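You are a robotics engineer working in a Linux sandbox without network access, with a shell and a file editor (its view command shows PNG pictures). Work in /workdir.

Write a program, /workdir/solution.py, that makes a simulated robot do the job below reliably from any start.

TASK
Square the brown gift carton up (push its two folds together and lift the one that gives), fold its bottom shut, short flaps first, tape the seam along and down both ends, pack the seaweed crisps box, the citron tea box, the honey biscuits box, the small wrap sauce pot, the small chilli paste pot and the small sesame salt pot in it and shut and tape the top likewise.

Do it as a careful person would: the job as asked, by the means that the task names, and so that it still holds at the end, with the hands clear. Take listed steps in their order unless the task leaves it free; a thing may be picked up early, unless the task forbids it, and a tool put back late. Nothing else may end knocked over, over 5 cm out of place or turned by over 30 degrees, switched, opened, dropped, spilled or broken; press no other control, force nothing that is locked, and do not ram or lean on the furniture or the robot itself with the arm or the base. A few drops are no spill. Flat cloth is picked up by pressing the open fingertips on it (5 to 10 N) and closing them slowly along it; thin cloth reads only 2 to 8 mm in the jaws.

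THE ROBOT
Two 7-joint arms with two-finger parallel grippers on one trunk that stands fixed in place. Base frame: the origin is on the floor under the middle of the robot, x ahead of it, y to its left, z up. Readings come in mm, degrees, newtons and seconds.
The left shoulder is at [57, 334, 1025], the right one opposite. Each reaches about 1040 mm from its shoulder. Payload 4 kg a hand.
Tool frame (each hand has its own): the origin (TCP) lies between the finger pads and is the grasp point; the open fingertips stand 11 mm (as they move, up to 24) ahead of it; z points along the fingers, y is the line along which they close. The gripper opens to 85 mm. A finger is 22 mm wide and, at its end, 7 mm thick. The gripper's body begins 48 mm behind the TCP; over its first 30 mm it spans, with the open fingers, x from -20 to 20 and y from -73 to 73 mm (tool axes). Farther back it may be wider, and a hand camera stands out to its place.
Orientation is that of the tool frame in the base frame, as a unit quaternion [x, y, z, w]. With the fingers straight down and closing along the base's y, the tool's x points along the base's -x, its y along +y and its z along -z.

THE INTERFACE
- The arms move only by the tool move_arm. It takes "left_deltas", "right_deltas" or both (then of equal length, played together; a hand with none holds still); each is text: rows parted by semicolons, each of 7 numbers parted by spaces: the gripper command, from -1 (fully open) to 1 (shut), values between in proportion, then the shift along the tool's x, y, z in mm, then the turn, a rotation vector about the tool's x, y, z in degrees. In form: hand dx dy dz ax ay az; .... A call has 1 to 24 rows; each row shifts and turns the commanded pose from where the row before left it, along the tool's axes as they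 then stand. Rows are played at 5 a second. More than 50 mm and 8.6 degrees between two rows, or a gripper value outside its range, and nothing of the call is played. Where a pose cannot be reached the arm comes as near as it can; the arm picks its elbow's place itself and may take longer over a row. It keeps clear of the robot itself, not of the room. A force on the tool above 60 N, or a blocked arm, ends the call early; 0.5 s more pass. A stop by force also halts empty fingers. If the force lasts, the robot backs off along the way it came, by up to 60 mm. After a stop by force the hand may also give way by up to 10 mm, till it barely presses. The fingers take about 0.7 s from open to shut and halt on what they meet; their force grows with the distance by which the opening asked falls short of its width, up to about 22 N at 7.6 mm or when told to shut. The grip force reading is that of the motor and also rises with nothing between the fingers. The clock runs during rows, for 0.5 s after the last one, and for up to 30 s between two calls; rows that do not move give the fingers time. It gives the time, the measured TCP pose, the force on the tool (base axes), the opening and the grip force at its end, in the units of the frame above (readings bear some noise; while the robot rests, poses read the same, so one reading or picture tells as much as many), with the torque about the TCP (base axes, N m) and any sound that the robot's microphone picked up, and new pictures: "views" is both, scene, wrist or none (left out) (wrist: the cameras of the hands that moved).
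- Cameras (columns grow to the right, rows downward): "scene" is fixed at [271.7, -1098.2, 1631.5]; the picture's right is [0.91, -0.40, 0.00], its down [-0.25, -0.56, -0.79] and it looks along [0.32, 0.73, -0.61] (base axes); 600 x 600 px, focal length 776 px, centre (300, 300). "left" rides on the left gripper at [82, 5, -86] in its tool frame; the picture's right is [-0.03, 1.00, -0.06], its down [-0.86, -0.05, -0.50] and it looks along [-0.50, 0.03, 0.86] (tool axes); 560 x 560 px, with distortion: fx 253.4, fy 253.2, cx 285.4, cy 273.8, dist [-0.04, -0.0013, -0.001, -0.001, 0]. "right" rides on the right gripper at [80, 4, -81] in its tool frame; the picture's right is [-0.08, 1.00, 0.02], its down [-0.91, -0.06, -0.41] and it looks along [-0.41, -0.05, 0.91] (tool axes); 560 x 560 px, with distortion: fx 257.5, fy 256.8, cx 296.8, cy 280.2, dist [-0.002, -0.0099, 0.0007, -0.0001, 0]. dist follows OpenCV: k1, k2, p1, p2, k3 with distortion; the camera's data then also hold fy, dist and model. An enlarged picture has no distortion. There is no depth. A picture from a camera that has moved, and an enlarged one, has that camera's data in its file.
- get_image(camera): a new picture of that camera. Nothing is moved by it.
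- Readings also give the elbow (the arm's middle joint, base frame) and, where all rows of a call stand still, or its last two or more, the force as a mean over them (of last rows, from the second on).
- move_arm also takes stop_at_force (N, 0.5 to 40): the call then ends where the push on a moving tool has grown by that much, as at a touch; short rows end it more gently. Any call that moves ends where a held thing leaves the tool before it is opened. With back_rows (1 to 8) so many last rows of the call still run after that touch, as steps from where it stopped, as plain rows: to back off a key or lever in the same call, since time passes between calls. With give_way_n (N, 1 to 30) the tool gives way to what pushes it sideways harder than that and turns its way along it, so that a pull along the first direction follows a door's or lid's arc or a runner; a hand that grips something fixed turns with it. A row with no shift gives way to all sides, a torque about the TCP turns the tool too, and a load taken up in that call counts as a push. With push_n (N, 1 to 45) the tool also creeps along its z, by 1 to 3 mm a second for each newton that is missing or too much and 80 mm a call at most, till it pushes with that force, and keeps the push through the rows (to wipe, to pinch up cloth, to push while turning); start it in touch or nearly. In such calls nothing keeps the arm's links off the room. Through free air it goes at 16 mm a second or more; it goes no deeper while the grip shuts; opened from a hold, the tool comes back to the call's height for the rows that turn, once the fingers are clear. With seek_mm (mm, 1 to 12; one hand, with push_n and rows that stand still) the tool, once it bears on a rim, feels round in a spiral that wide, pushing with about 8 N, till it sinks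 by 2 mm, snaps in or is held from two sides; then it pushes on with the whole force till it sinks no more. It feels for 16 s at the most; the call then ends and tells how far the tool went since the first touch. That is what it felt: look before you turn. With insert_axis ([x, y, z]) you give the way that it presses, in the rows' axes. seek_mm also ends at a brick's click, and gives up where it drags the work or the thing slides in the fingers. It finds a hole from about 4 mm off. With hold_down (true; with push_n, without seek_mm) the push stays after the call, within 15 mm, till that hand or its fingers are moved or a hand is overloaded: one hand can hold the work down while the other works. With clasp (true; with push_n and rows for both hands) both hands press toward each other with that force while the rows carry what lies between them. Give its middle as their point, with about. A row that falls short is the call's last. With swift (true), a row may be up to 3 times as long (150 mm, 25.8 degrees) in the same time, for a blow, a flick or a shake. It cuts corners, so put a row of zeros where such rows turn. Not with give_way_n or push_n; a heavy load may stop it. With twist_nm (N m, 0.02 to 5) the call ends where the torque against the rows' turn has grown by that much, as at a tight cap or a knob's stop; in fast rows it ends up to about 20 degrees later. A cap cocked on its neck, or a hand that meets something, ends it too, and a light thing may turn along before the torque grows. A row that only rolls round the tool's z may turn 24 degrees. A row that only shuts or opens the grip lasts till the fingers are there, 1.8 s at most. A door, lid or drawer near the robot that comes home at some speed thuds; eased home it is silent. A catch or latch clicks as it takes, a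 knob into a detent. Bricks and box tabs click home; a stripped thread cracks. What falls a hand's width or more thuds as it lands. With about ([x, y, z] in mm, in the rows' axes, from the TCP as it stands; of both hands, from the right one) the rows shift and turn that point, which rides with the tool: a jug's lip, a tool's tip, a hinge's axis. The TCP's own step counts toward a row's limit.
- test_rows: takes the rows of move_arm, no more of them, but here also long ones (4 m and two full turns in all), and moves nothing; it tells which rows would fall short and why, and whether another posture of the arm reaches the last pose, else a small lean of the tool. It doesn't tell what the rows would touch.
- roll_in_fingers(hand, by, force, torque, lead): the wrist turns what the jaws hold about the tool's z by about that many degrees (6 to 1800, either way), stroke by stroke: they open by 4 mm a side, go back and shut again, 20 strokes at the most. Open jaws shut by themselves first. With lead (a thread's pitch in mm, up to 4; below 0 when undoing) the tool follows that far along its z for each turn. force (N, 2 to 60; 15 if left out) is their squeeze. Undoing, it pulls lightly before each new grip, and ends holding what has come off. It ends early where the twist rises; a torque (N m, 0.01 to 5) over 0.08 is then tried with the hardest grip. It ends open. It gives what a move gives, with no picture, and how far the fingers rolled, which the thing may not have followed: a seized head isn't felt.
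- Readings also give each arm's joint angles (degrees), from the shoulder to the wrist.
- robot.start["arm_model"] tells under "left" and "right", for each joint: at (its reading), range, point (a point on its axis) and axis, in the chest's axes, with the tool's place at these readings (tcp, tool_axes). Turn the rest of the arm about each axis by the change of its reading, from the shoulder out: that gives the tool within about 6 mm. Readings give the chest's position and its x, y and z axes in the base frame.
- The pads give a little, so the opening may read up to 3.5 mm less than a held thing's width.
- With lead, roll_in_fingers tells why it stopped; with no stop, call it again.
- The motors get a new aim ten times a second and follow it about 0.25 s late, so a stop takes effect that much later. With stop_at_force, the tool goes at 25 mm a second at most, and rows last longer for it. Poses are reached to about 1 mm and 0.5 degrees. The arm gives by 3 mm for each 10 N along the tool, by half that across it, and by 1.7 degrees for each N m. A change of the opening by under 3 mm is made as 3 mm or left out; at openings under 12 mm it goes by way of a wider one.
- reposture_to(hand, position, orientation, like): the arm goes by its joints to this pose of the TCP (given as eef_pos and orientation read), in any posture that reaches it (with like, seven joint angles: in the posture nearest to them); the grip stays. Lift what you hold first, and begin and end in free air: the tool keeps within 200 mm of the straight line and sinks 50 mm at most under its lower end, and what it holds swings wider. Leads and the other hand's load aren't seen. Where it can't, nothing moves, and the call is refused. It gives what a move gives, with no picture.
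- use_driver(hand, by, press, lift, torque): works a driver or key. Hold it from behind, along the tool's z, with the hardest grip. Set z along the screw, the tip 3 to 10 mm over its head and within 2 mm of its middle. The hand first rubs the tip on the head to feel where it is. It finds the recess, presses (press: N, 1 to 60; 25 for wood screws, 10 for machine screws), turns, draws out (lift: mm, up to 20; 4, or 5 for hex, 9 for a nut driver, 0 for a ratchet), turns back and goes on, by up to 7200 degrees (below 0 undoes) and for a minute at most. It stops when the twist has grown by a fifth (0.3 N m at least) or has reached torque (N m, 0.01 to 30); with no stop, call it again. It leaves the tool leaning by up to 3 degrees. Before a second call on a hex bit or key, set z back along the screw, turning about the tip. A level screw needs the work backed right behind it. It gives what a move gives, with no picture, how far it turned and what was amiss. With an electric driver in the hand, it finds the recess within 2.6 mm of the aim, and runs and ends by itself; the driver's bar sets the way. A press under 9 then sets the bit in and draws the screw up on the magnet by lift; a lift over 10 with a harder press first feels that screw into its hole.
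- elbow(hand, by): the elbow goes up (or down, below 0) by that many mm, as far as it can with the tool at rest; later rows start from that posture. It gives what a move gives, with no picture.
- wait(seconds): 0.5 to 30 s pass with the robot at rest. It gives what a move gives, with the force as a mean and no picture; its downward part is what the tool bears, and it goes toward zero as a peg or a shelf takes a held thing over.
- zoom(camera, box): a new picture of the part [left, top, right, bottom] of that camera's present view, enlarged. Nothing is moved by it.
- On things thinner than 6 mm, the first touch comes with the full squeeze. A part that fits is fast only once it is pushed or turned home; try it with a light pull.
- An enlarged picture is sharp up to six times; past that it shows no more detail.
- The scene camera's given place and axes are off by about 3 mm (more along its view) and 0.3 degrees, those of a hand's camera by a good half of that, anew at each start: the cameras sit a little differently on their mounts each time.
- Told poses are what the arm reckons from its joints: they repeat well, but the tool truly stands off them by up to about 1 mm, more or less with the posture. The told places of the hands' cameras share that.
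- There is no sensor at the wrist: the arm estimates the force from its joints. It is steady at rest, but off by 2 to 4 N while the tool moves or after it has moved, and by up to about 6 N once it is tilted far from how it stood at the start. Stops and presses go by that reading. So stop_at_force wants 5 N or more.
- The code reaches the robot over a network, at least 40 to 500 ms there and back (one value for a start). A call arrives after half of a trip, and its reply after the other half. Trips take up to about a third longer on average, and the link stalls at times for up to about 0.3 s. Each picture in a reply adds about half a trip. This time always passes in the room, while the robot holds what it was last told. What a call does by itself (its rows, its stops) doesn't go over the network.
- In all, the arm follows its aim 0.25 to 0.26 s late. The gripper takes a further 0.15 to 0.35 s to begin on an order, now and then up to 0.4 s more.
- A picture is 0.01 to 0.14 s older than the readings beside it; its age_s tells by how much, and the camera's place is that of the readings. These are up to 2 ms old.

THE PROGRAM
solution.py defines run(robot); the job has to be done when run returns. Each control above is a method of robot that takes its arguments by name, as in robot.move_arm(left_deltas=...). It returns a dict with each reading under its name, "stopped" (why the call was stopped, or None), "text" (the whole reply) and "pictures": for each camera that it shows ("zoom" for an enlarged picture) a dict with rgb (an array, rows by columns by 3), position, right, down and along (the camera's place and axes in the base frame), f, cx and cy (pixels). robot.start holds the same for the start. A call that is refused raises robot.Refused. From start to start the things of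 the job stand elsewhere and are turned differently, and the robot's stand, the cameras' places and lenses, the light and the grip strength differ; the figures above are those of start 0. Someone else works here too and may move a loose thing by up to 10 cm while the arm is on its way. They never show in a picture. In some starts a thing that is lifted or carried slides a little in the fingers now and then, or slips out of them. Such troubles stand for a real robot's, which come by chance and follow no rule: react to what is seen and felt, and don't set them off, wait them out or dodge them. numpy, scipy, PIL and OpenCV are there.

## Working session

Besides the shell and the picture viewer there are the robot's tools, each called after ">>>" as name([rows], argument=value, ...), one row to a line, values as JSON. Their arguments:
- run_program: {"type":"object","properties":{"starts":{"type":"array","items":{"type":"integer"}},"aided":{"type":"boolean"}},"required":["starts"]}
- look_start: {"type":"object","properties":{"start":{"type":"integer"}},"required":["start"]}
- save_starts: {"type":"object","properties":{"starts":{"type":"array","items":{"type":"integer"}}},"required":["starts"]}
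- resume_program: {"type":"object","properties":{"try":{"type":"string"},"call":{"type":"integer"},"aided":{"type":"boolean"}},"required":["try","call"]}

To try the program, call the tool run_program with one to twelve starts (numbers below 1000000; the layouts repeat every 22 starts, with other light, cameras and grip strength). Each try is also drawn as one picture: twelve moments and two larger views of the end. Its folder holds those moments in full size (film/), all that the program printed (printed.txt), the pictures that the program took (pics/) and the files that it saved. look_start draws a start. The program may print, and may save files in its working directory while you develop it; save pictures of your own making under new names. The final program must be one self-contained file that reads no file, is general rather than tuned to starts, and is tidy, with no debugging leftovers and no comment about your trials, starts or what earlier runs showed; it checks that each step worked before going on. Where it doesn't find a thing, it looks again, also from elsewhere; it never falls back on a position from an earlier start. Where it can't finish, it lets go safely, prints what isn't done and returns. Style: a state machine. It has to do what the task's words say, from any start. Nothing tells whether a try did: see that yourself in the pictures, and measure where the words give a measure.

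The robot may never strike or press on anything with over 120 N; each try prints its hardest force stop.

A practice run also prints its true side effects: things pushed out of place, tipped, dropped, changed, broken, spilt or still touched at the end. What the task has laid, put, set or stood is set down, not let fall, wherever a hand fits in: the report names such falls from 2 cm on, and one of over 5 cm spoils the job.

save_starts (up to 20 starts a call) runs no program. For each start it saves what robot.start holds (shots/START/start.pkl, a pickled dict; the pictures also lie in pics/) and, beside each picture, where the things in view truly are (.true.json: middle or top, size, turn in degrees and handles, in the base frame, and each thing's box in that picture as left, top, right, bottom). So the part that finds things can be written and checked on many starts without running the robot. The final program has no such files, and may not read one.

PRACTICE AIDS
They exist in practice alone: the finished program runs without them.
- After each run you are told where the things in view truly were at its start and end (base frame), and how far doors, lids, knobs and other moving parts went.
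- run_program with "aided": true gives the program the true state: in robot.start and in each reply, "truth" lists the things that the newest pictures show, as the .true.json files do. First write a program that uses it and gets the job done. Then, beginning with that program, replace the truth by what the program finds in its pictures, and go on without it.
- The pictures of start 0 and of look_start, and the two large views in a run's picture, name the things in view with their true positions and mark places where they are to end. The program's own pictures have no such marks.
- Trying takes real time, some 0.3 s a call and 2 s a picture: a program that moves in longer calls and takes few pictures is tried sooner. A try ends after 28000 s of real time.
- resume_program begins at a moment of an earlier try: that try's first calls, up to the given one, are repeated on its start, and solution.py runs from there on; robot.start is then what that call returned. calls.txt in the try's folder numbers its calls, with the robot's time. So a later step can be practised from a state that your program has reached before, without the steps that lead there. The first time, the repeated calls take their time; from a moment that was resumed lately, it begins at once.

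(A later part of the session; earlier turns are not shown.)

```bash
cd /workdir && wc -l src/*.py && cat src/a_base.py src/b_robot.py
```

```text
  140 src/a_base.py
  386 src/b_robot.py
  177 src/c_sight.py
  315 src/d_things.py
  183 src/e_bench.py
  727 src/f_job.py
 1928 total
"""Square up a flat gift carton, shut and tape its bottom, pack six goods, shut and tape its top.

Lengths are in mm and angles in degrees. A pose is a pair (position, rotation matrix) in the base frame.
Everything is found with the hand cameras, by fitting the edges of simple models to their pictures.
"""
import re
from collections import Counter, namedtuple
from contextlib import suppress
from copy import deepcopy
from itertools import product

import cv2
import numpy as np
from scipy.spatial.transform import Rotation

HANDS = ('left', 'right')
SIDE = {'left': -1, 'right': 1}
OTHER = {'left': 'right', 'right': 'left'}
X, Y, UP = np.eye(3)


class Trouble(Exception):
    """A step did not come off."""


# ---------------------------------------------------------------- geometry

Solid = namedtuple('Solid', 'centre axes half')


def sind(angle):
    return np.sin(np.radians(angle))


def cosd(angle):
    return np.cos(np.radians(angle))


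def norm(vector):
    return np.linalg.norm(vector, axis=-1)


def unit(vector):
    vector = np.asarray(vector, float)
    return vector / norm(vector)[..., None]


def turn(axis, angle):
    return Rotation.from_rotvec(unit(axis) * np.radians(angle)).as_matrix()


def heading(yaw):
    return np.array([cosd(yaw), sind(yaw), 0.0])


def yaw_of(vector):
    return np.degrees(np.arctan2(vector[1], vector[0]))


def frame(z, x):
    """The rotation with this z axis whose x axis is as near to x as can be."""
    z = unit(z)
    x = unit(x - (x @ z) * z)
    return np.column_stack([x, np.cross(z, x), z])


def leaning(toward, tilt, roll=0):
    """Fingers down, with the hand leaning one way; without roll its camera is on the other side."""
    return frame(-UP * cosd(tilt) - toward * sind(tilt), UP * sind(tilt) - toward * cosd(tilt)) @ turn(UP, roll)


def steps(start, end, step):
    """Evenly spaced values from start to end, both included."""
    return np.linspace(start, end, 1 + max(1, int(np.ceil(abs(end - start) / step))))


def block(centre, size, axes=np.eye(3)):
    return Solid(np.asarray(centre, float), axes, np.asarray(size, float) / 2)


def placed(solids, position, axes):
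    return [Solid(position + axes @ s.centre, axes @ s.axes, s.half) for s in solids]


def carried(balls, positions, rotations):
    """Balls (x, y, z, radius) of a moving frame, in the base frame at each of its poses."""
    centres = balls[:, :3] @ np.swapaxes(rotations, -1, -2) + np.asarray(positions)[..., None, :]
    return np.concatenate([centres, np.broadcast_to(balls[:, 3:], centres.shape[:-1] + (1,))], -1)


def gaps_to_solids(balls, solids):
    """For each solid, the least gap of each set of balls, up to 150."""
    gaps, centres = np.full((len(solids), *balls.shape[:-2]), 150.0), balls.reshape(-1, 4)[:, :3]
    low, high, reach = centres.min(0), centres.max(0), 150 + balls[..., 3].max()
    for i, solid in enumerate(solids):
        if norm(solid.centre - np.clip(solid.centre, low, high)) < reach + norm(solid.half):
            outside = np.abs((balls[..., :3] - solid.centre) @ solid.axes) - solid.half
            distance = norm(np.maximum(outside, 0)) + np.minimum(outside.max(-1), 0)
            gaps[i] = (distance - balls[..., 3]).min(-1, initial=150)
    return gaps


def gap_to_solids(balls, solids):
    return gaps_to_solids(balls, solids).min(0)


def gap_to_balls(balls, others):
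    a, b = balls[..., :3], others[:, :3]
    distance = np.sqrt(np.abs((a * a).sum(-1)[..., None] + (b * b).sum(-1) - 2 * a @ b.T))
    return (distance - balls[..., 3:] - others[:, 3]).min((-1, -2), initial=150)


def pose_change(a, b):
    """Shift and rotation vector (degrees) that lead from pose a to pose b, in the axes of a."""
    return a[1].T @ (b[0] - a[0]), np.degrees(Rotation.from_matrix(a[1].T @ b[1]).as_rotvec())


def fill_in(paths, step, twist):
    """Subdivide equally long lists of poses in step with each other; their first poses are left out."""
    filled = [[] for _ in paths]
    for i in range(len(paths[0]) - 1):
        changes = [pose_change(path[i], path[i + 1]) for path in paths]
        count = max(1, int(np.ceil(max(max(norm(d) / step, norm(r) / twist) for d, r in changes))))
        shares = np.arange(1, count + 1)[:, None] / count
        for out, path, (shift, spin) in zip(filled, paths, changes):
            position, axes = path[i]
            spins = Rotation.from_rotvec(np.radians(spin) * shares).as_matrix()
            out += zip(position + shares * (axes @ shift), axes @ spins)
    return filled


def shifted(pose, offset):
    return pose[0] + offset, pose[1]


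def backed(pose, distance):
    """The pose drawn back along its own z axis."""
    return shifted(pose, -distance * pose[1][:, 2])


# ---------------------------------------------------------------- the robot

EYE = np.array([81, 4, -83])
NO_BALLS = np.empty((0, 4))
WORST_MERIT = -70


def fingertip(width):
    """How far the fingertips stand ahead of the TCP at this opening."""
    return np.sqrt(57.15 ** 2 - (width / 2 - 5) ** 2) - 32.6


def touching(point, axes, push, width=0):
    """The pose in which the fingertips, centred on the point, reach just as far as it along the push."""
    lead = 11 * abs(axes[:, 0] @ push) + (width / 2 + 7) * abs(axes[:, 1] @ push)
    return point - lead * push - fingertip(width) * axes[:, 2], axes


def hand_balls(width):
    """Balls that fill the gripper, its camera and the wrist, in the tool frame."""
    pad, tip = width / 2, fingertip(width)
    knuckle, joint = np.array([pad + 25, tip - 50]), np.array([55 + pad / 6, -63 - 0.565 * pad])
    half = [(x, pad + 3.5, tip - 3.5, 3.5) for x in (-7.5, 7.5)]
    half += [(x, pad + 6.5, tip - back, 6.5) for x in (-4.5, 4.5) for back in (12, 22, 32)]
    half += [(x, *place, 8) for x in (-7, 7) for place in np.linspace(knuckle, joint, 4)]
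    half += [(0, pad + 14, tip - 44, 11), (0, 18, -68, 20), (0, 35, -85, 20), (45, 20, -156, 28)]
    half += [(-41, 8, -94, 13), (-41, 8, -112, 13)]
    middle = [(0, 0, -108, 38), (85, 0, -101, 22), (62, 0, -132, 18), (58, 0, -156, 24)]
    middle += [(0, 0, -back, 47) for back in (150, 190, 230, 270)]
    return np.array(half + [(x, -y, z, r) for x, y, z, r in half] + middle, float)


class Arm:
    """Kinematics of one arm; postures are rows of joint angles in radians."""

    def __init__(self, model, chest):
        self.rest = np.radians(model['at'])
        self.low, self.high = np.radians(model['range']).T
        self.low[:3], self.high[[0, 2]] = np.radians([-130, -30, -140]), np.radians([130, 140])
        self.points, self.tcp = np.array(model['point']) + chest, np.array(model['tcp']) + chest
        self.axes, self.shoulder = unit(model['axis']), self.points[1]
        self.tool = Rotation.from_matrix(np.array(model['tool_axes']).T).as_matrix()
        self.cross = np.array([np.cross(np.eye(3), axis) for axis in self.axes])

    def stretch(self, pose):
        """By how much the wrist would lie beyond the arm's reach."""
        return norm(pose[0] - 310 * pose[1][..., 2] - self.shoulder) - 728

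    def forward(self, postures):
        """Tool positions, tool rotations, joint places and joint axes."""
        change = (np.atleast_2d(postures) - self.rest)[..., None, None]
        spins = np.eye(3) + np.sin(change) * self.cross + (1 - np.cos(change)) * (self.cross @ self.cross)
        rotation, offset = np.tile(np.eye(3), (len(change), 1, 1)), 0.0
        places, axes = np.empty((2, len(change), 7, 3))
        for i in range(7):
            places[:, i], axes[:, i] = rotation @ self.points[i] + offset, rotation @ self.axes[i]
            rotation = rotation @ spins[:, i]
            offset = places[:, i] - rotation @ self.points[i]
        return rotation @ self.tcp + offset, rotation @ self.tool, places, axes

    def solve(self, postures, pose, rounds):
        """Draw the postures to the pose; gives them and how far each falls short."""
        for left in range(rounds, -1, -1):
            tool, rotation, places, axes = self.forward(postures)
            spin = Rotation.from_matrix(pose[1] @ rotation.transpose(0, 2, 1)).as_rotvec()
            error = np.hstack([(pose[0] - tool) / 300, spin])
            if not left or norm(error).max() < 1e-3:
                return postures, 300 * norm(error)
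            jacobian = np.concatenate([np.cross(axes, tool[:, None] - places) / 300, axes], 2)
            damped = jacobian.transpose(0, 2, 1) @ jacobian + 2e-3 * np.eye(6)
            move = (jacobian @ np.linalg.solve(damped, error[..., None]))[..., 0]
            postures = postures + move * np.minimum(1, 0.5 / (np.abs(move).max(1, keepdims=True) + 1e-9))

    def ease(self, postures, short, flipped=False):
        """Degrees to spare before a joint's end, a stretched elbow, a locked wrist or a low elbow."""
        spare = np.degrees(np.minimum(postures - self.low, self.high - postures)).min(1)
        elbow_height = self.forward(postures)[2][:, 3, 2] - self.shoulder[2]
        bends = np.degrees(np.abs(postures))
        wrist = np.hypot(np.where(flipped, 0, bends[:, 5]), 0.25 * (bends[:, 4] - 90))
        spare = np.min([spare, bends[:, 3] - 15, wrist + 3, (elbow_height + 40) / 6], 0)
        return np.where(short < 3, np.minimum(spare, 30), -50 - short)

    def follow(self, poses, seeds=None):
        """Ways of the joints through the poses, and the ease of each, the easiest first."""
        if seeds is None:
            seeds = np.random.default_rng(0).uniform([-1.5, .2, -1.5, .5, -3, -2, -3], [1.5, 1.4, 1.5, 2.2, 3, 2, 3], (90, 7))
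        postures, short = self.solve(np.atleast_2d(seeds), poses[0], 35)
        postures = (postures + np.pi) % (2 * np.pi) - np.pi
        ease = self.ease(postures, short)
        keep = np.argsort(-ease)[:max(1, (ease > 0).sum())]
        ways, ease = [postures[keep]], ease[keep]
        for pose in fill_in([poses], 50, 14)[0]:
            postures, short = self.solve(ways[-1], pose, 5)
            ways.append(postures)
            ease = np.minimum(ease, self.ease(postures, short, postures[:, 5] * ways[-2][:, 5] < 0))
        order = np.argsort(-ease)
        return np.stack(ways, 1)[order], ease[order]

    def detours(self, ways):
        """By how much the tool's path along each way is longer than the straight line."""
        tool = self.forward(ways.reshape(-1, 7))[0].reshape(*ways.shape[:-1], 3)
        return norm(np.diff(tool, axis=-2)).sum(-1) - norm(tool[..., -1, :] - tool[..., 0, :])

    def balls(self, postures, hand):
        """Balls that fill the arm and the hand at each posture."""
        tool, rotation, places, _ = self.forward(postures)
        links = np.concatenate([np.linspace(places[:, a], places[:, b], 7, axis=1) for a, b in ((1, 3), (3, 5))], 1)
        links = np.concatenate([links, np.full(links.shape[:2] + (1,), 56.0)], 2)
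        return np.concatenate([links, carried(hand, tool, rotation)], 1)


class Rig:
    """The two arms: what they were told, what they read, and how they get about."""

    def __init__(self, robot):
        self.robot, self.start, self.reading = robot, robot.start, dict(robot.start)
        chest = np.array(robot.start['chest position'])
        self.arm = {h: Arm(robot.start['arm_model'][h], chest) for h in HANDS}
        self.trunk = block(chest - 500 * UP, (300, 900, 960))
        self.aim = {h: self.pose(h) for h in HANDS}
        self.opening = {h: self.width(h) for h in HANDS}
        self.load = dict.fromkeys(HANDS, NO_BALLS)
        self.random = np.random.default_rng(0)

    def call(self, name, **arguments):
        reply = getattr(self.robot, name)(**arguments)
        self.reading.update(reply)
        return reply

    def pose(self, hand):
        rotation = Rotation.from_quat(self.reading[hand + '_orientation']).as_matrix()
        return np.array(self.reading[hand + '_eef_pos'], float), rotation

    def posture(self, hand):
        return np.radians(self.reading[hand + '_joint angles'])

    def width(self, hand):
        return float(np.clip(self.reading[hand + '_width'], 0, 85))

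    def force(self, hand):
        return np.array(self.reading[hand + '_wrist_force'], float)

    def lag(self, hand, point=np.zeros(3)):
        """How far a point of the tool is held back from its aim: a fine measure of contact."""
        (position, axes), (aim, aim_axes) = self.pose(hand), self.aim[hand]
        return position + axes @ point - aim - aim_axes @ point

    def hand(self, hand):
        return np.vstack([hand_balls(self.width(hand)), self.load[hand]])

    def balls(self, hand):
        return self.arm[hand].balls(self.posture(hand), self.hand(hand))[0]

    def swept(self, hand, poses, seeds=None):
        """Balls that fill the arm all along the poses."""
        way = self.arm[hand].follow(poses, seeds)[0][0]
        picks = np.unique(np.linspace(0, len(way) - 1, 6).astype(int))
        return self.arm[hand].balls(way[picks], self.hand(hand)).reshape(-1, 4)

    def move(self, paths, step=25, twist=7, rest=0, stop_at_force=None):
        """Lead the hands through their lists of poses, by at most step and twist a row.

        With stop_at_force it tells whether the move ended at a touch; any other early end is a Trouble.
        """
        filled = fill_in([[self.aim[h]] + list(path) for h, path in paths.items()], step, twist)
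        paths = {hand: path + path[-1:] * rest for hand, path in zip(paths, filled)}
        while any(paths.values()):
            arguments = {hand + '_deltas': self.rows(hand, path[:24]) for hand, path in paths.items()}
            reply = self.call('move_arm', **arguments, **({'stop_at_force': stop_at_force} if stop_at_force else {}))
            why, played = reply['stopped'] or ('out of reach' in reply['text'] and 'a pose was out of reach'), 24
            if why:
                touched, aims = 'as was asked' in why, dict(self.aim)
                self.aim.update({h: self.pose(h) for h in (paths if touched else HANDS)})
                if touched:
                    return True
                self.heed(why, [h for h in HANDS if h + ' hand' in why])
                played, count = int(re.search(r'\d+|$', why).group() or 24), max(map(len, paths.values()))
                paths = {hand: paths.get(hand, [aims[hand]] * count) for hand in HANDS}
                played = min(played, count - 1)
            paths = {hand: path[played:] for hand, path in paths.items()}
        return False

    def heed(self, why, hands):
        """Raise a stop as a Trouble, unless fingers that only rested on something have lost touch with it."""
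        if 'held thing' not in why:
            raise Trouble(why)
        for hand in hands:
            if len(self.load[hand]):
                self.load[hand] = NO_BALLS
                raise Trouble('the %s hand has lost what it held' % hand)

    def rows(self, hand, poses):
        """The text that leads the hand's aim through the poses."""
        changes = map(pose_change, [self.aim[hand]] + poses, poses)
        self.aim[hand] = poses[-1]
        return ';'.join(' '.join('%.4f' % value for value in (1 - self.opening[hand] / 42.5, *shift, *spin)) for shift, spin in changes)

    def go(self, hand, *poses, **options):
        return self.move({hand: poses}, **options)

    def shift(self, hand, offset, **options):
        return self.go(hand, shifted(self.aim[hand], offset), **options)

    def touch(self, hand, offset, force=7):
        """Feel along the offset; gives the pose at the touch."""
        if not self.shift(hand, offset, step=2.5, stop_at_force=force):
            raise Trouble('the %s hand felt nothing where it should have' % hand)
        return self.pose(hand)

    def creep(self, hand, pose):
        """Go to the pose, but stop short at anything that is in the way."""
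        if self.go(hand, pose, step=5, stop_at_force=9):
            raise Trouble('the %s hand met something on its way' % hand)

    def bear(self, hand, push, depth, point=np.zeros(3), loose=False):
        """Push on till the tool is held back by that depth, at about a newton a millimetre, or a loose thing slides."""
        held = -np.inf
        for _ in range(7):
            before, held = held, -self.lag(hand, point) @ push
            if abs(depth - held) < 1 or loose and 0.6 * depth < held < before + 0.2 < depth:
                return
            self.shift(hand, (depth - held) * push, step=3)
        if held < 0.6 * depth:
            raise Trouble('the %s hand finds nothing to press on' % hand)

    def jaws(self, **widths):
        widths = {h: width for h, width in widths.items() if abs(width - self.opening[h]) > 0.5}
        if widths:
            self.opening.update(widths)
            self.move({h: [self.aim[h]] for h in widths})

    def nip(self, hand, width):
        """Close lightly on something frail: much more than a millimetre under its width the jaws would crush it."""
        for squeeze in (0.7, 0.8, 0.9, 1, 1, 1.1):
            self.jaws(**{hand: width + 4})
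            self.jaws(**{hand: width - squeeze})
            if self.grip_force(hand) > 0.65:
                return True
        return False

    def grip_force(self, hand):
        """The mean of a few readings; a single one is too noisy for a light grip."""
        return np.mean([self.call('wait', seconds=0.5)[hand + '_gripper_force'] for _ in range(3)])

    def squeeze(self, hand, width, by):
        """Ask for less than the width; tells whether the fingers were halted near it."""
        self.jaws(**{hand: width - by})
        return abs(self.width(hand) - width) < 5.5

    def room(self, hand, postures, solids):
        """The arm's distances from each solid, the trunk and the other arm: a column for each posture."""
        balls = self.arm[hand].balls(postures, self.hand(hand))
        trunk = gap_to_solids(balls[:, 5:], [self.trunk]) + 20
        return np.vstack([gaps_to_solids(balls, solids), trunk, gap_to_balls(balls, self.balls(OTHER[hand])) - 10])

    def best(self, hand, way, ranges, solids, width=0, wanted=12, others=None, fussy=2):
        """The arguments for way() that give the clearest and easiest poses, and their merit (0 at best).

        Each range lists the values of one argument, the preferred ones first.
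        """
        arm, rated = self.arm[hand], []
        balls = np.vstack([hand_balls(width), self.load[hand]])
        for ranked in product(*map(enumerate, ranges)):
            ranks, choice = zip(*ranked)
            poses = way(*choice)
            if max(map(arm.stretch, poses)) < 0:
                swept = carried(balls, *map(np.array, zip(*poses[:1] + fill_in([poses], 15, 10)[0])))
                gap = gap_to_solids(swept, solids).min()
                gap = gap if others is None else min(gap, gap_to_balls(swept, others).min() - 10)
                rated.append((2 * min(gap - wanted, 0) + 8 * min(gap, 0) - fussy * sum(ranks), choice, poses))
        winner = None, -np.inf
        for merit, choice, poses in sorted(rated, key=lambda entry: -entry[0])[:25]:
            if merit > max(winner[1] + 1, -90):
                ways, ease = arm.follow(poses)
                if others is not None and ease[0] > 0:
                    ease = [min(e, gap_to_balls(arm.balls(w[::2], NO_BALLS), others).min() - 15) for w, e in zip(ways, ease)]
                merit += min(max(ease) - 18, 0)
                if max(ease) > 1 and merit > winner[1]:
                    winner = choice, merit
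        return winner

    def approach(self, hand, poses, solids, others=None, then=None):
        """Bring the hand to the first pose, in a posture from which it can go through the others, and then on to more."""
        arm, now, plans = self.arm[hand], self.posture(hand), []
        ways, ease = arm.follow(poses)
        ways, ease = ways[ease > 0], ease[ease > 0]
        others = self.balls(OTHER[hand]) if others is None else others
        if len(ways):
            room = np.array([gap_to_balls(arm.balls(way[::2], NO_BALLS), others).min() for way in ways])
            elbow = np.array([arm.forward(way)[2][:, 3, 2].min() for way in ways])
            merit = np.minimum(ease, 22) + np.minimum(room, 70) / 2 + elbow / 40
            merit -= (8 if len(self.load[hand]) else 2.5) * np.abs(ways[:, 0] - now).max(1) + np.abs(ways[:, 0, 4])
            if then:
                later, ease = arm.follow(then)
                merit += (np.minimum(ease, 22) - 12 * np.abs(ways[:, :1] - later[:, 0]).max(2)).max(1)
            for margin, i in product((30, 12), np.argsort(-merit)[:9:3]):
                way = self.free_way(hand, now, ways[i, 0], solids, margin)
                if way is not None:
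                    plans.append((merit[i] + margin / 3 - arm.detours(way) / 60, way))
                    if arm.detours(way) < (500 if len(self.load[hand]) else 1000):
                        break
        if not plans:
            raise Trouble('the %s hand finds no free way to its work' % hand)
        self.travel(hand, max(plans, key=lambda plan: plan[0])[1], poses[0])

    def free_way(self, hand, start, goal, solids, margin):
        """Postures that lead from start to goal and keep the margin, except close to either end."""
        arm, ends = self.arm[hand], np.array([start, goal])
        room_at_ends = self.room(hand, ends, solids)

        def leg(a, b):
            return np.linspace(a, b, 3 + int(np.abs(a - b).max() / 0.06))

        def clear(postures):
            needed = (room_at_ends[:, None] - 3 + 2 * margin * np.abs(postures[:, None] - ends).max(2)).min(2)
            return (self.room(hand, postures, solids) >= np.minimum(needed, margin)).all(0)

        shares, spread = np.resize((0.5, 0.5, 0.1, 0.9), 120)[:, None], np.linspace(0, 1, 120)[:, None]
        vias = start + shares * (goal - start) + 0.7 * spread * self.random.normal(size=(120, 7))
        over_the_line = np.hstack([1 - shares, shares]) @ arm.forward(ends)[0] + self.random.uniform(0, 200, (120, 1)) * UP
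        vias = np.vstack([vias, arm.solve(vias, (over_the_line, arm.forward(vias)[1]), 4)[0]])
        vias = np.clip(vias, arm.low + 0.1, arm.high - 0.1)
        ways = np.hstack([np.linspace(start, vias, 6, axis=1), np.linspace(vias, goal, 6, axis=1)])
        vias = vias[np.argsort(arm.detours(ways) + 100 * norm(np.diff(ways, axis=1)).sum(1) + 150 * (np.arange(240) > 0))]
        firsts, lasts = [], []
        for via in vias[clear(vias)][:120]:
            first, last = clear(leg(start, via)).all(), clear(leg(via, goal)).all()
            if first and last:
                return np.vstack([leg(start, via)[:-1], leg(via, goal)])
            firsts, lasts = firsts + [via] * int(first), lasts + [via] * int(last)
        for a, b in product(firsts[:6], lasts[:6]):
            if clear(leg(a, b)).all():
                return np.vstack([leg(start, a)[:-1], leg(a, b)[:-1], leg(b, goal)])
        return None

    def travel(self, hand, way, pose):
        """Go along a way of the joints to the pose; a piece that the robot refuses is halved."""
        tool, rotation = self.arm[hand].forward(way)[:2]
        tool[-1], rotation[-1] = pose
        here, stops = 0, list(self.waypoints(way, tool))
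        while stops:
            i = stops[0]
            try:
                reply = self.call('reposture_to', hand=hand, position=tool[i].tolist(), like=np.degrees(way[i]).tolist(),
                                  orientation=Rotation.from_matrix(rotation[i]).as_quat().tolist())
                self.aim[hand] = self.pose(hand) if reply['stopped'] else (tool[i], rotation[i])
                if reply['stopped']:
                    self.heed(reply['stopped'], [hand])
                    continue
            except self.robot.Refused:
                if i - here > 3:
                    stops.insert(0, (here + i) // 2)
                    continue
                self.go(hand, *zip(tool[here + 1:i + 1], rotation[here + 1:i + 1]))
            here = stops.pop(0)

    @staticmethod
    def waypoints(way, tool):
        """Cut a way into pieces that are straight for the joints and nearly so for the tool."""
        first = 0
        for i in range(2, len(way)):
            bend = np.abs(np.linspace(way[first], way[i], i + 1 - first) - way[first:i + 1]).max()
            stray = norm(np.linspace(tool[first], tool[i], i + 1 - first) - tool[first:i + 1]).max()
            sag = min(tool[first, 2], tool[i, 2]) - tool[first:i + 1, 2].min()
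            if bend > 0.01 or stray > 140 or sag > 30:
                first = i - 1
                yield first
        yield len(way) - 1

    def view(self, hand, centre=None, radius=0, masked=True):
        """A picture from the hand's camera, enlarged to what lies within the radius of the centre."""
        lens = self.start['pictures'][hand]
        box = [0, 0, *lens['rgb'].shape[1::-1]]
        if centre is not None:
            position, axes = self.pose(hand)
            start = Rotation.from_quat(self.start[hand + '_orientation']).as_matrix()
            ray = start @ axes.T @ (centre - position) + self.start[hand + '_eef_pos'] - lens['position']
            depth = max(ray @ lens['along'], 1)
            half = int(np.clip(lens['f'] * radius * norm(ray) / depth ** 2, 50, box[2] / 2))
            spot = lens['f'] * np.array([ray @ lens['right'], ray @ lens['down']]) / depth + (lens['cx'], lens['cy'])
            column, row = np.clip(spot, half, box[2] - half).astype(int).tolist()
            box = [column - half, row - half, column + half, row + half]
        picture = self.call('zoom', camera=hand, box=box)['pictures']['zoom']
        return View(picture, np.vstack([self.balls(h) for h in HANDS]) if masked else NO_BALLS)
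```

```bash
cd /workdir && cat src/c_sight.py && sed -n 1,260p src/d_things.py
```

```text
# ---------------------------------------------------------------- sight

class View:
    """A picture without distortion, its camera, and a map of its edges that leaves out the robot."""

    def __init__(self, picture, robot_balls):
        self.rgb = picture['rgb'].astype(np.float32)
        self.eye = np.asarray(picture['position'], float)
        self.axes = np.column_stack([picture[key] for key in ('right', 'down', 'along')])
        self.focal, self.middle = picture['f'], np.array([picture['cx'], picture['cy']]) - 0.5
        rows, columns = self.rgb.shape[:2]
        pixels = np.stack(np.meshgrid(np.arange(2, columns, 5), np.arange(2, rows, 5)), -1)
        rays = unit(np.dstack([(pixels - self.middle) / self.focal, np.ones(pixels.shape[:2])])) @ self.axes.T
        to_ball, radius = robot_balls[:, :3] - self.eye, robot_balls[:, 3] + 5
        ahead = to_ball @ self.axes[:, 2] > 25
        hidden = (rays @ to_ball[ahead].T > np.sqrt(np.abs(norm(to_ball) ** 2 - radius ** 2))[ahead]).any(-1)
        self.free = cv2.resize((~hidden).astype(np.float32), (columns, rows))
        self.maps = {0: self.edge_map() * self.free[..., None]}

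    def edge_map(self):
        """Each edge as a vector at twice the angle of its normal, of length up to 1 whatever its contrast."""
        smooth = cv2.GaussianBlur(np.log(self.rgb + 40), (0, 0), 1.1)
        gx, gy = cv2.Sobel(smooth, -1, 1, 0, scale=1 / 8), cv2.Sobel(smooth, -1, 0, 1, scale=1 / 8)
        xx, xy, yy = (gx * gx).sum(2), (gx * gy).sum(2), (gy * gy).sum(2)
        scale = cv2.dilate(xx + yy, np.ones((5, 5))) + 12 * np.median(xx + yy) + 1e-4
        return np.dstack([(xx - yy) / scale, 2 * xy / scale])

    def pixel(self, points):
        local = (points - self.eye) @ self.axes
        return self.focal * local[..., :2] / np.maximum(local[..., 2:], 1e-2) + self.middle

    def read(self, image, points):
        """The image's values at the points; zero outside the picture."""
        pixels = np.clip(self.pixel(points), -9, 9999).astype(np.float32)
        values = cv2.remap(image, pixels.reshape(-1, pixels.shape[-2], 2), None, cv2.INTER_LINEAR)
        return values.reshape(points.shape[:-1] + image.shape[2:])

    def unhidden(self, points, solids):
        seen = np.ones(len(points), bool)
        for solid in solids:
            start, ray = (points - solid.centre) @ solid.axes, (self.eye - points) @ solid.axes + 1e-9
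            a, b = (solid.half - 0.4 - start) / ray, (0.4 - solid.half - start) / ray
            seen &= np.maximum(np.minimum(a, b).max(1), 0) > np.minimum(np.maximum(a, b).min(1), 1)
        return seen

    def match(self, points, directions, blur):
        """How well the picture bears out an edge at each point (-1 to 1), within about blur mm."""
        sigma = blur * self.focal / norm(points.reshape(-1, 3)[::7].mean(0) - self.eye)
        level = int(np.clip(np.round(2 * np.log2(sigma + 1e-3) + 1), 0, 10))
        if level not in self.maps:
            sigma = 2 ** ((level - 1) / 2)
            self.maps[level] = cv2.GaussianBlur(self.maps[0], (0, 0), sigma) * np.hypot(1, sigma / 2).item()
        edges = self.read(self.maps[level], points)
        dx, dy = np.moveaxis(self.pixel(points + directions) - self.pixel(points), -1, 0)
        agreement = (edges[..., 0] * (dy * dy - dx * dx) - edges[..., 1] * 2 * dx * dy) / (dx * dx + dy * dy + 1e-9)
        return np.tanh(1.3 * agreement)


def line(*corners, spacing=9):
    """Points along a chain of straight edges, each with its direction: rows of six numbers."""
    parts = []
    for a, b in zip(np.array(corners[:-1], float), np.array(corners[1:], float)):
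        count = max(1, int(norm(b - a) / spacing))
        points = a + (b - a) * (np.arange(count)[:, None] + 0.5) / count
        parts.append(np.hstack([points, np.tile(unit(b - a), (count, 1))]))
    return np.vstack(parts)


def circle(centre, radius, spacing=7):
    angles = np.linspace(0, 360, int(2 * np.pi * radius / spacing), endpoint=False)
    return np.array([(*(centre + radius * heading(a)), *heading(a + 90)) for a in angles])


def outline(solid, spacing=9):
    """The edges of a solid, but for very short ones."""
    parts = []
    for axis in np.flatnonzero(solid.half > 5):
        count = int(np.ceil(2 * solid.half[axis] / spacing))
        grid = np.array(list(product((2 * np.arange(count) + 1) / count - 1, (-1, 1), (-1, 1))))
        points = solid.centre + np.roll(grid, axis, 1) * solid.half @ solid.axes.T
        parts.append(np.hstack([points, np.tile(solid.axes[:, axis], (len(points), 1))]))
    return np.vstack(parts)


class Thing:
    """Something on the table: its foot point, its yaw, and its shape in its own upright frame."""
    NAME, RADIUS, SWING, BLUR, SURE = 'thing', 200, 30, 6, 0.2

    def __init__(self, foot, yaw):
        self.foot, self.yaw, self.angle, self.score = np.array(foot, float), float(yaw), {}, 0.0

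    @property
    def axes(self):
        return turn(UP, self.yaw)

    def at(self, x, y, z):
        return self.foot + self.axes @ (x, y, z)

    def middle(self):
        return np.mean([solid.centre for solid in self.solids()], 0)

    def shape(self):
        """Solids that hold the thing."""
        raise NotImplementedError

    def solids(self):
        return placed(self.shape(), self.foot, self.axes)

    def edges(self):
        return np.vstack([outline(solid) for solid in self.shape()])

    def screens(self):
        """Solids that hide its own edges."""
        return self.solids()

    def rate(self, views, places, blur, screens=()):
        """For each place (x, y, z, yaw), the share of the thing's edges that the views bear out."""
        edges, axes, screens = self.edges(), self.axes, self.screens() + list(screens)
        spins = Rotation.from_rotvec(np.radians(places[:, 3:]) * UP).as_matrix().transpose(0, 2, 1)
        total, seen, expected = np.zeros(len(places)), np.zeros(len(places)), 1
        for view in views:
            shown = edges[view.unhidden(self.foot + edges[:, :3] @ axes.T, screens)]
            shown = shown[np.random.default_rng(0).permutation(len(shown))[:max(70, 120000 // len(places))]]
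            weights = norm(np.cross(unit(self.foot + shown[:, :3] @ axes.T - view.eye), shown[:, 3:] @ axes.T))
            expected += weights.sum()
            for first in range(0, len(places) if len(shown) else 0, 4000):
                part = slice(first, first + 4000)
                points = shown[:, :3] @ spins[part] + places[part, None, :3]
                total[part] += view.match(points, shown[:, 3:] @ spins[part], blur) @ weights
                seen[part] += view.read(view.free, points) @ weights
        return total / (0.7 * seen + 0.3 * expected)

    def settle(self, views, blurs=(3, 1.5, 0.7), rise=False, screens=()):
        """Move the thing to where it fits best nearby; with rise, also up or down."""
        lever = np.radians(norm(self.edges()[:, :2]).max())
        moves = np.array(list(product((0, -1, 1), (0, -1, 1), (0, -1, 1) if rise else (0,), (0, -1 / lever, 1 / lever))))
        for blur in blurs:
            for _ in range(6):
                places = np.append(self.foot, self.yaw) + np.vstack([moves * blur / 3, moves * blur])
                scores = self.rate(views, places, blur, screens)
                best = scores.argmax()
                self.foot, self.yaw, self.score = places[best, :3], places[best, 3], scores[best]
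                if best == 0:
                    break
        return self.score

    def seek(self, views, reach, swing, rise=False, screens=()):
        """Search within reach (x, y) and swing of the thing's present place."""
        blur, lever = self.BLUR, np.radians(norm(self.edges()[:, :2]).mean())
        spans = [np.unique(steps(-r, r, 1.5 * blur)) for r in np.broadcast_to(reach, 2)]
        moves = np.array(list(product(*spans, (0,), np.unique(steps(-swing, swing, 1.7 * blur / lever)))))
        starts = [np.append(self.foot, self.yaw)]
        places = starts[0] + moves
        scores = self.rate(views, places, blur, screens)
        for _ in range(4):
            starts.append(places[scores.argmax()])
            scores[norm((places - starts[-1]) * (1, 1, 1, lever)) < 3 * blur] = -9
        fits = []
        for place in starts:
            self.foot, self.yaw = place[:3], place[3]
            self.settle(views, (0.6 * blur, 1.5), rise, screens)
            fits.append((self.score, self.foot, self.yaw))
        self.score, self.foot, self.yaw = max(fits, key=lambda fit: fit[0])
        return self.settle(views, (0.7,), rise, screens)

    def tune(self, views, name, values, blur=1.2, screens=()):
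        """Set one of the thing's own angles to the value that fits best."""
        scores = []
        for self.angle[name] in values:
            scores.append(self.rate(views, np.append(self.foot, self.yaw)[None], blur, screens)[0])
        self.angle[name] = values[int(np.argmax(scores))]
        return self.angle[name]

    def refine(self, views):
        """Fit the thing's own angles, if it has any."""


# ---------------------------------------------------------------- the things

CARD, FLAP = 3.5, 81
SHORT_FLAPS, LONG_FLAPS = ('left', 'right'), ('near', 'far')


class Table(Thing):
    """The table: its foot point lies on the front edge of its top, and x points inward."""
    NAME, BLUR = 'table', 4
    ends = ()

    def shape(self):
        """Beyond either end of the work, other furniture may rise above the top."""
        return [block((400, 0, -40), (800, 2400, 80))] + [block((200, y + 400 * np.sign(y), 0), (1600, 800, 440)) for y in self.ends]

    def screens(self):
        return []

    def edges(self):
        return line((0, -400, 0), (0, 550, 0), spacing=6)


class Tray(Thing):
    NAME, RADIUS, BLUR = 'tray', 170, 8

    def shape(self):
        return [block((0, 0, 2), (180, 250, 4))] + [block((87 * s, 0, 6), (6, 250, 12)) for s in (-1, 1)] + \
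               [block((0, 122 * s, 6), (180, 6, 12)) for s in (-1, 1)]

    def screens(self):
        return []

    def edges(self):
        return np.vstack([line((90 * s, -110, 12), (90 * s, 110, 12)) for s in (-1, 1)] +
                         [line((-75, 125 * s, 12), (75, 125 * s, 12)) for s in (-1, 1)])


class Sign(Thing):
    """The instruction board behind the work: x runs along its lower edge, y away from its reader."""
    NAME, BLUR, SLOPE = 'instruction board', 8, turn(X, -26)

    def shape(self):
        return [block(self.SLOPE @ (0, 40, 150), (425, 80, 300), self.SLOPE)]

    def screens(self):
        return []

    def edges(self):
        rules = [line((x, 0, 0), (x, 0, 0) + self.SLOPE @ (0, 0, 120)) for x in (-209, -103, 0, 103, 209)]
        return np.vstack(rules + [line((-210, 0, 1), (210, 0, 1), spacing=6)])


class Gun(Thing):
    """The tape gun on its side: x runs from its handle to its nose."""
    NAME, RADIUS, BLUR = 'tape gun', 170, 7
    ROLLER, ROLLER_RADIUS = np.array([141.5, -50.5, 32.0]), 12

    def shape(self):
        roll = [block((36, 10, 29), (105, 44, 58), turn(UP, yaw)) for yaw in (0, 45, 90, 135)]
        return roll + [block((-88, -16.5, 29), (130, 22, 34)), block((112, -32, 29), (84, 62, 58)),
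                       block((-20, -17, 2), (56, 50, 4))]

    def middle(self):
        return self.at(0, 0, 40)

    @staticmethod
    def grip(tilt):
        """The pose of a hand on the handle, in the gun's own frame; its camera looks along the handle.

        The fingertips rest on the base plate and against the roll, or the gun's weight would turn it in a weak grip.
        """
        axes = leaning(-X, tilt, 180)
        ahead, _, below = np.abs(axes) @ (11, 0, fingertip(22))
        return np.array([-16 - ahead, -16.5, 4 + below]), axes

    @staticmethod
    def seen_grip(view, pose, grip):
        """The grip as the hand's camera shows it: the gun's weight turns it in the fingers, and it may slide."""
        sides = np.vstack([line(*[(x - 170, y, 38.5) for x in np.geomspace(30, 135, 21)]) for y in (-27.5, -5.5)])
        ends = [line((x, y, z), (x, y + 11, z), spacing=1) for x, y, z in ((-153, -22, 22), (-23, -22, 44), (-38, 10, 0))]
        edges = np.vstack([sides, *ends, circle((36, 10, 5), 52.5, 2)[50:75]])
        points = edges[:, :3] - grip[0]
        inward = -np.sign(points) * Y * (np.arange(len(edges)) < len(sides))[:, None]
        red = np.clip(2 * np.log((view.rgb[..., 0] + 5) / (view.rgb[..., 1] + 5)), 0.6, 1.8)
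        slips = np.array(list(product(steps(-4, 14, 3), (1,), steps(-6, 2, 2), (0,), steps(-14, 14, 1), (-1, 0, 1))))
        nudges = np.array(list(product(*[{0, -size, size} for size in (1, 0.7, 1, 0, 0.6, 0.4)])))
        to_base = grip[1] @ pose[1].T
        for blur in np.geomspace(1.2, 0.25, 7):
            spins = Rotation.from_rotvec(np.radians(slips[:, 3:])).as_matrix().transpose(0, 2, 1)
            inside, rim, outside = (pose[0] + ((points + s * blur * inward) @ spins + slips[:, None, :3]) @ to_base for s in (1, 0, -1))
            scores = view.read(red, inside) - view.read(red, outside) + view.match(rim, edges[:, 3:] @ spins @ to_base, blur)
            scores = scores.mean(1) - 0.006 * norm(slips)
            slip, spin = slips[scores.argmax()], spins[scores.argmax()]
            slips = np.vstack(slips[np.argsort(-scores)[:int(25 * blur)], None] + blur * nudges)
        Gun.note = slip, scores.max(), rim[scores.argmax()]
        if scores.max() < 0.35 or abs(slip[4]) > 12:
            raise Trouble('the tape gun has turned too far in the fingers')
        return grip[0] - spin @ slip[:3], spin @ grip[1]

    def way_down(self, grip, cant, short=False):
        """The way to that pose, or to just behind it; for more reach, the hand may cant sideways a little."""
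        pose = self.at(*grip[0] + short * np.array([-6, 0, 4])), self.axes @ turn(X, cant) @ grip[1]
        return [shifted(pose, 110 * UP), pose]

    def balls(self):
        """They leave room for the nose to droop."""
        rim = [(*((36, 10, z) + 38 * heading(a)), 15) for a in range(0, 360, 30) for z in (15, 43)]
        nose = [(x, y, z, 12) for x, y in (self.ROLLER[:2], (120, -30), (98, -30)) for z in (-50, -20, 12, 46)]
        return np.array(rim + nose + [(x, -16.5, 29, 17) for x in (-140, -115, -90, -65)])

    def screens(self):
        return []

    def edges(self):
        handle = line((-151, -27, 43), (-25, -27, 43), (-25, -6, 43), (-151, -6, 43), (-151, -27, 43), spacing=5)
        return np.vstack([handle, circle((36, 10, 55), 52.5), circle((36, 10, 55), 37), circle((141.5, -50.5, 57), 12, 4)])


class FallenGun(Gun):
    """The gun in one of the ways in which it may come to rest, known by its roll about its handle.

    Each has a pitch, a height of the middle, and the edge over which and the angle by which it is tipped to right it.
    """
    SWING, SURE = 180, 0.3
    RESTS = {0: (0, 29, 0, 0), -90: (20.8, 49, -24, 45), 90: (6.8, 45.5, 29, -45), 180: (4, 29, -62, 78)}

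    def __init__(self, foot, yaw, roll):
        super().__init__(foot, yaw)
        pitch, height, self.edge, self.tip = self.RESTS[roll]
        self.roll, self.body = roll, turn(Y, -pitch) @ turn(X, roll)
        self.origin = height * UP - self.body @ (0, 0, 29)

    def shape(self):
        return placed(super().shape(), self.origin, self.body)

    def edges(self):
        """The upper halves of the handle, the roll and the roller."""
        parts = [outline(block((-88, -16.5, 29), (126, 21, 28)), 5)]
        parts += [np.vstack([circle((x, y, z), radius, 5) for z in ends]) for x, y, radius, ends in
                  ((36, 10, 52.5, (5, 55)), (141.5, -50.5, 12, (7, 57)))]
        edges = np.vstack([part[(part - part.mean(0))[:, :3] @ turn(X, self.roll)[2] > 0] for part in parts])
        return np.hstack([self.origin + edges[:, :3] @ self.body.T, edges[:, 3:] @ self.body.T])

    def tipping(self, spin, tilt, roll):
        """Poses in which a hand takes the handle, spins the gun on the table, tips it and draws back."""
        position, axes = self.origin + self.body @ (-75, -16.5, 29) + 9 * UP - self.edge * Y, leaning(-X, tilt, roll)
        stages = [(yaw, 0) for yaw in np.linspace(0, spin, 7)] + [(spin, tip) for tip in steps(5, abs(self.tip), 10) * np.sign(self.tip)]
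        poses = [(self.foot + turn(UP, self.yaw + yaw) @ (self.edge * Y + turn(X, tip) @ position),
                  turn(UP, self.yaw + yaw) @ turn(X, tip) @ axes) for yaw, tip in stages]
        return [shifted(poses[0], 110 * UP), *poses, backed(poses[-1], 70)]


class Box(Thing):
    """One of the three boxes. A grip is a width and the yaws toward which the hand may lean with it."""
    NAME, RADIUS, SWING, BLUR, SURE, HEIGHT = 'box', 70, 90, 3, 0.3, 36
    GRIPS = ((46, (0, 180)), (72, (90, 270)))

    def shape(self):
        return [block((0, 0, 18), (72, 46, 36))]

    def balls(self):
        return np.array([(x, y, z, 9) for x in (-29, 0, 29) for y in (-16, 16) for z in (9, 27)], float)

    def edges(self):
        return line(*[(36 * x, 23 * y, 36) for x, y in ((1, 1), (1, -1), (-1, -1), (-1, 1), (1, 1))], spacing=3)


class Pot(Thing):
    """One of the three pots."""
    NAME, RADIUS, SWING, BLUR, SURE, HEIGHT = 'pot', 60, 0, 3, 0.3, 36
    GRIPS = ((54, range(0, 360, 18)),)

    def shape(self):
        return [block((0, 0, 18), (53, 14, 36), turn(UP, yaw)) for yaw in range(0, 180, 45)]

    def balls(self):
        return np.array([(*(18 * heading(a) + z * UP), 9) for a in range(0, 360, 45) for z in (9, 27)])

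    def edges(self):
        return circle((0, 0, 36), 27, spacing=3)


class FlatCarton(Thing):
    """The folded carton: x runs from its left fold to its right one, y toward its top flaps."""
    NAME, RADIUS, BLUR = 'flat carton', 230, 8

    def shape(self):
        return [block((0, 0, 6), (370, 252, 12))]

    def screens(self):
        return []

    def edges(self):
        parts = [line((-185, -42, 6), (-185, 42, 6)), line((185, -45, 12), (185, 45, 12))]
        for s in (-1, 1):
            parts.append(line((-182.5, 45 * s, 7), (-182.5, 123 * s, 7), (-27.5, 123 * s, 12.5), (-27.5, 45 * s, 12.5)))
            parts.append(line((-22.5, 47 * s, 12.5), (-22.5, 126.5 * s, 12.5), (182.5, 126.5 * s, 12.5), (182.5, 47 * s, 12.5)))
        return np.vstack(parts)


class Carton(Thing):
    """The opened carton: x runs from its left wall to its right one.

    It stands with its working end up, or lies with that end toward the robot. Its angles are that of its
    corners and those of the flaps at the working end (0 is open, 90 shut); sealed says that this end has
    been taped, floored that the other one has.
    """
    NAME, RADIUS, SURE = 'carton', 190, 0.22

    def __init__(self, foot, yaw, corner=90, lying=True, floored=False):
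        super().__init__(foot, yaw)
        self.lying, self.floored, self.sealed = lying, floored, False
        self.angle = dict.fromkeys(SHORT_FLAPS + LONG_FLAPS, 0)
        self.angle['corner'] = corner

    def height(self):
        """Height of the middle of the four walls."""
        if self.lying:
            return 80 * sind(self.angle['corner']) + CARD
        return 47 if self.floored else 126

    def middle(self):
        return self.at(0, 0, self.height())

    def top(self, x=0, y=0, z=0):
        """A point measured from the middle of the standing carton's shut upper end."""
        return self.at(x, y, self.height() + 47 + z)

    def slot(self, number):
        """A good at its place in the carton: a row of pots, and a row of boxes on top of them."""
        layer, index = divmod(number, 3)
        kind, spacing = ((Pot, 58), (Box, 53))[layer]
        return kind(self.at((0, -1, 1)[index] * spacing, 0, (1, 2, 2)[index] * CARD + layer * Pot.HEIGHT), self.yaw + 90)

    def wall(self, side):
        """Middle, outward normal, length and height of a wall, measured from the middle of the four."""
        across, sign = heading(self.angle['corner']), 1 if side in ('right', 'far') else -1
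        if side in SHORT_FLAPS:
            normal = sign * np.array([across[1], -across[0], 0])
            return sign * 105 * X + normal * CARD / 2, normal, 160, 83.2
        return sign * (80 * across + Y * CARD / 2), sign * Y, 210, 90.6

    def on_flap(self, side, angle, radius):
        """A point on the middle line of an upper flap's outer face, and the way that folds the flap."""
        middle, normal, _, height = self.wall(side)
        out, face = UP * cosd(angle) - normal * sind(angle), normal * cosd(angle) + UP * sind(angle)
        return self.middle() + self.axes @ (middle + UP * height / 2 + radius * out + face * CARD / 2), -self.axes @ face

    def panels(self, side):
        """A wall, its flap at the working end and its flap at the other end."""
        middle, normal, length, height = self.wall(side)
        along = np.array([-normal[1], normal[0], 0])
        solids = [block(middle, (CARD, length, height), np.column_stack([normal, along, UP]))]
        for end, angle in ((UP, self.angle[side]), (-UP, 90 * self.floored)):
            out, face = end * cosd(angle) - normal * sind(angle), normal * cosd(angle) + end * sind(angle)
            solids.append(block(middle + end * height / 2 + out * FLAP / 2, (CARD, length - 5, FLAP), np.column_stack([face, along, out])))
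        return placed(solids, self.height() * UP, np.column_stack([X, UP, -Y]) if self.lying else np.eye(3))

    def shape(self):
        return [solid for side in SHORT_FLAPS + LONG_FLAPS for solid in self.panels(side)]
```

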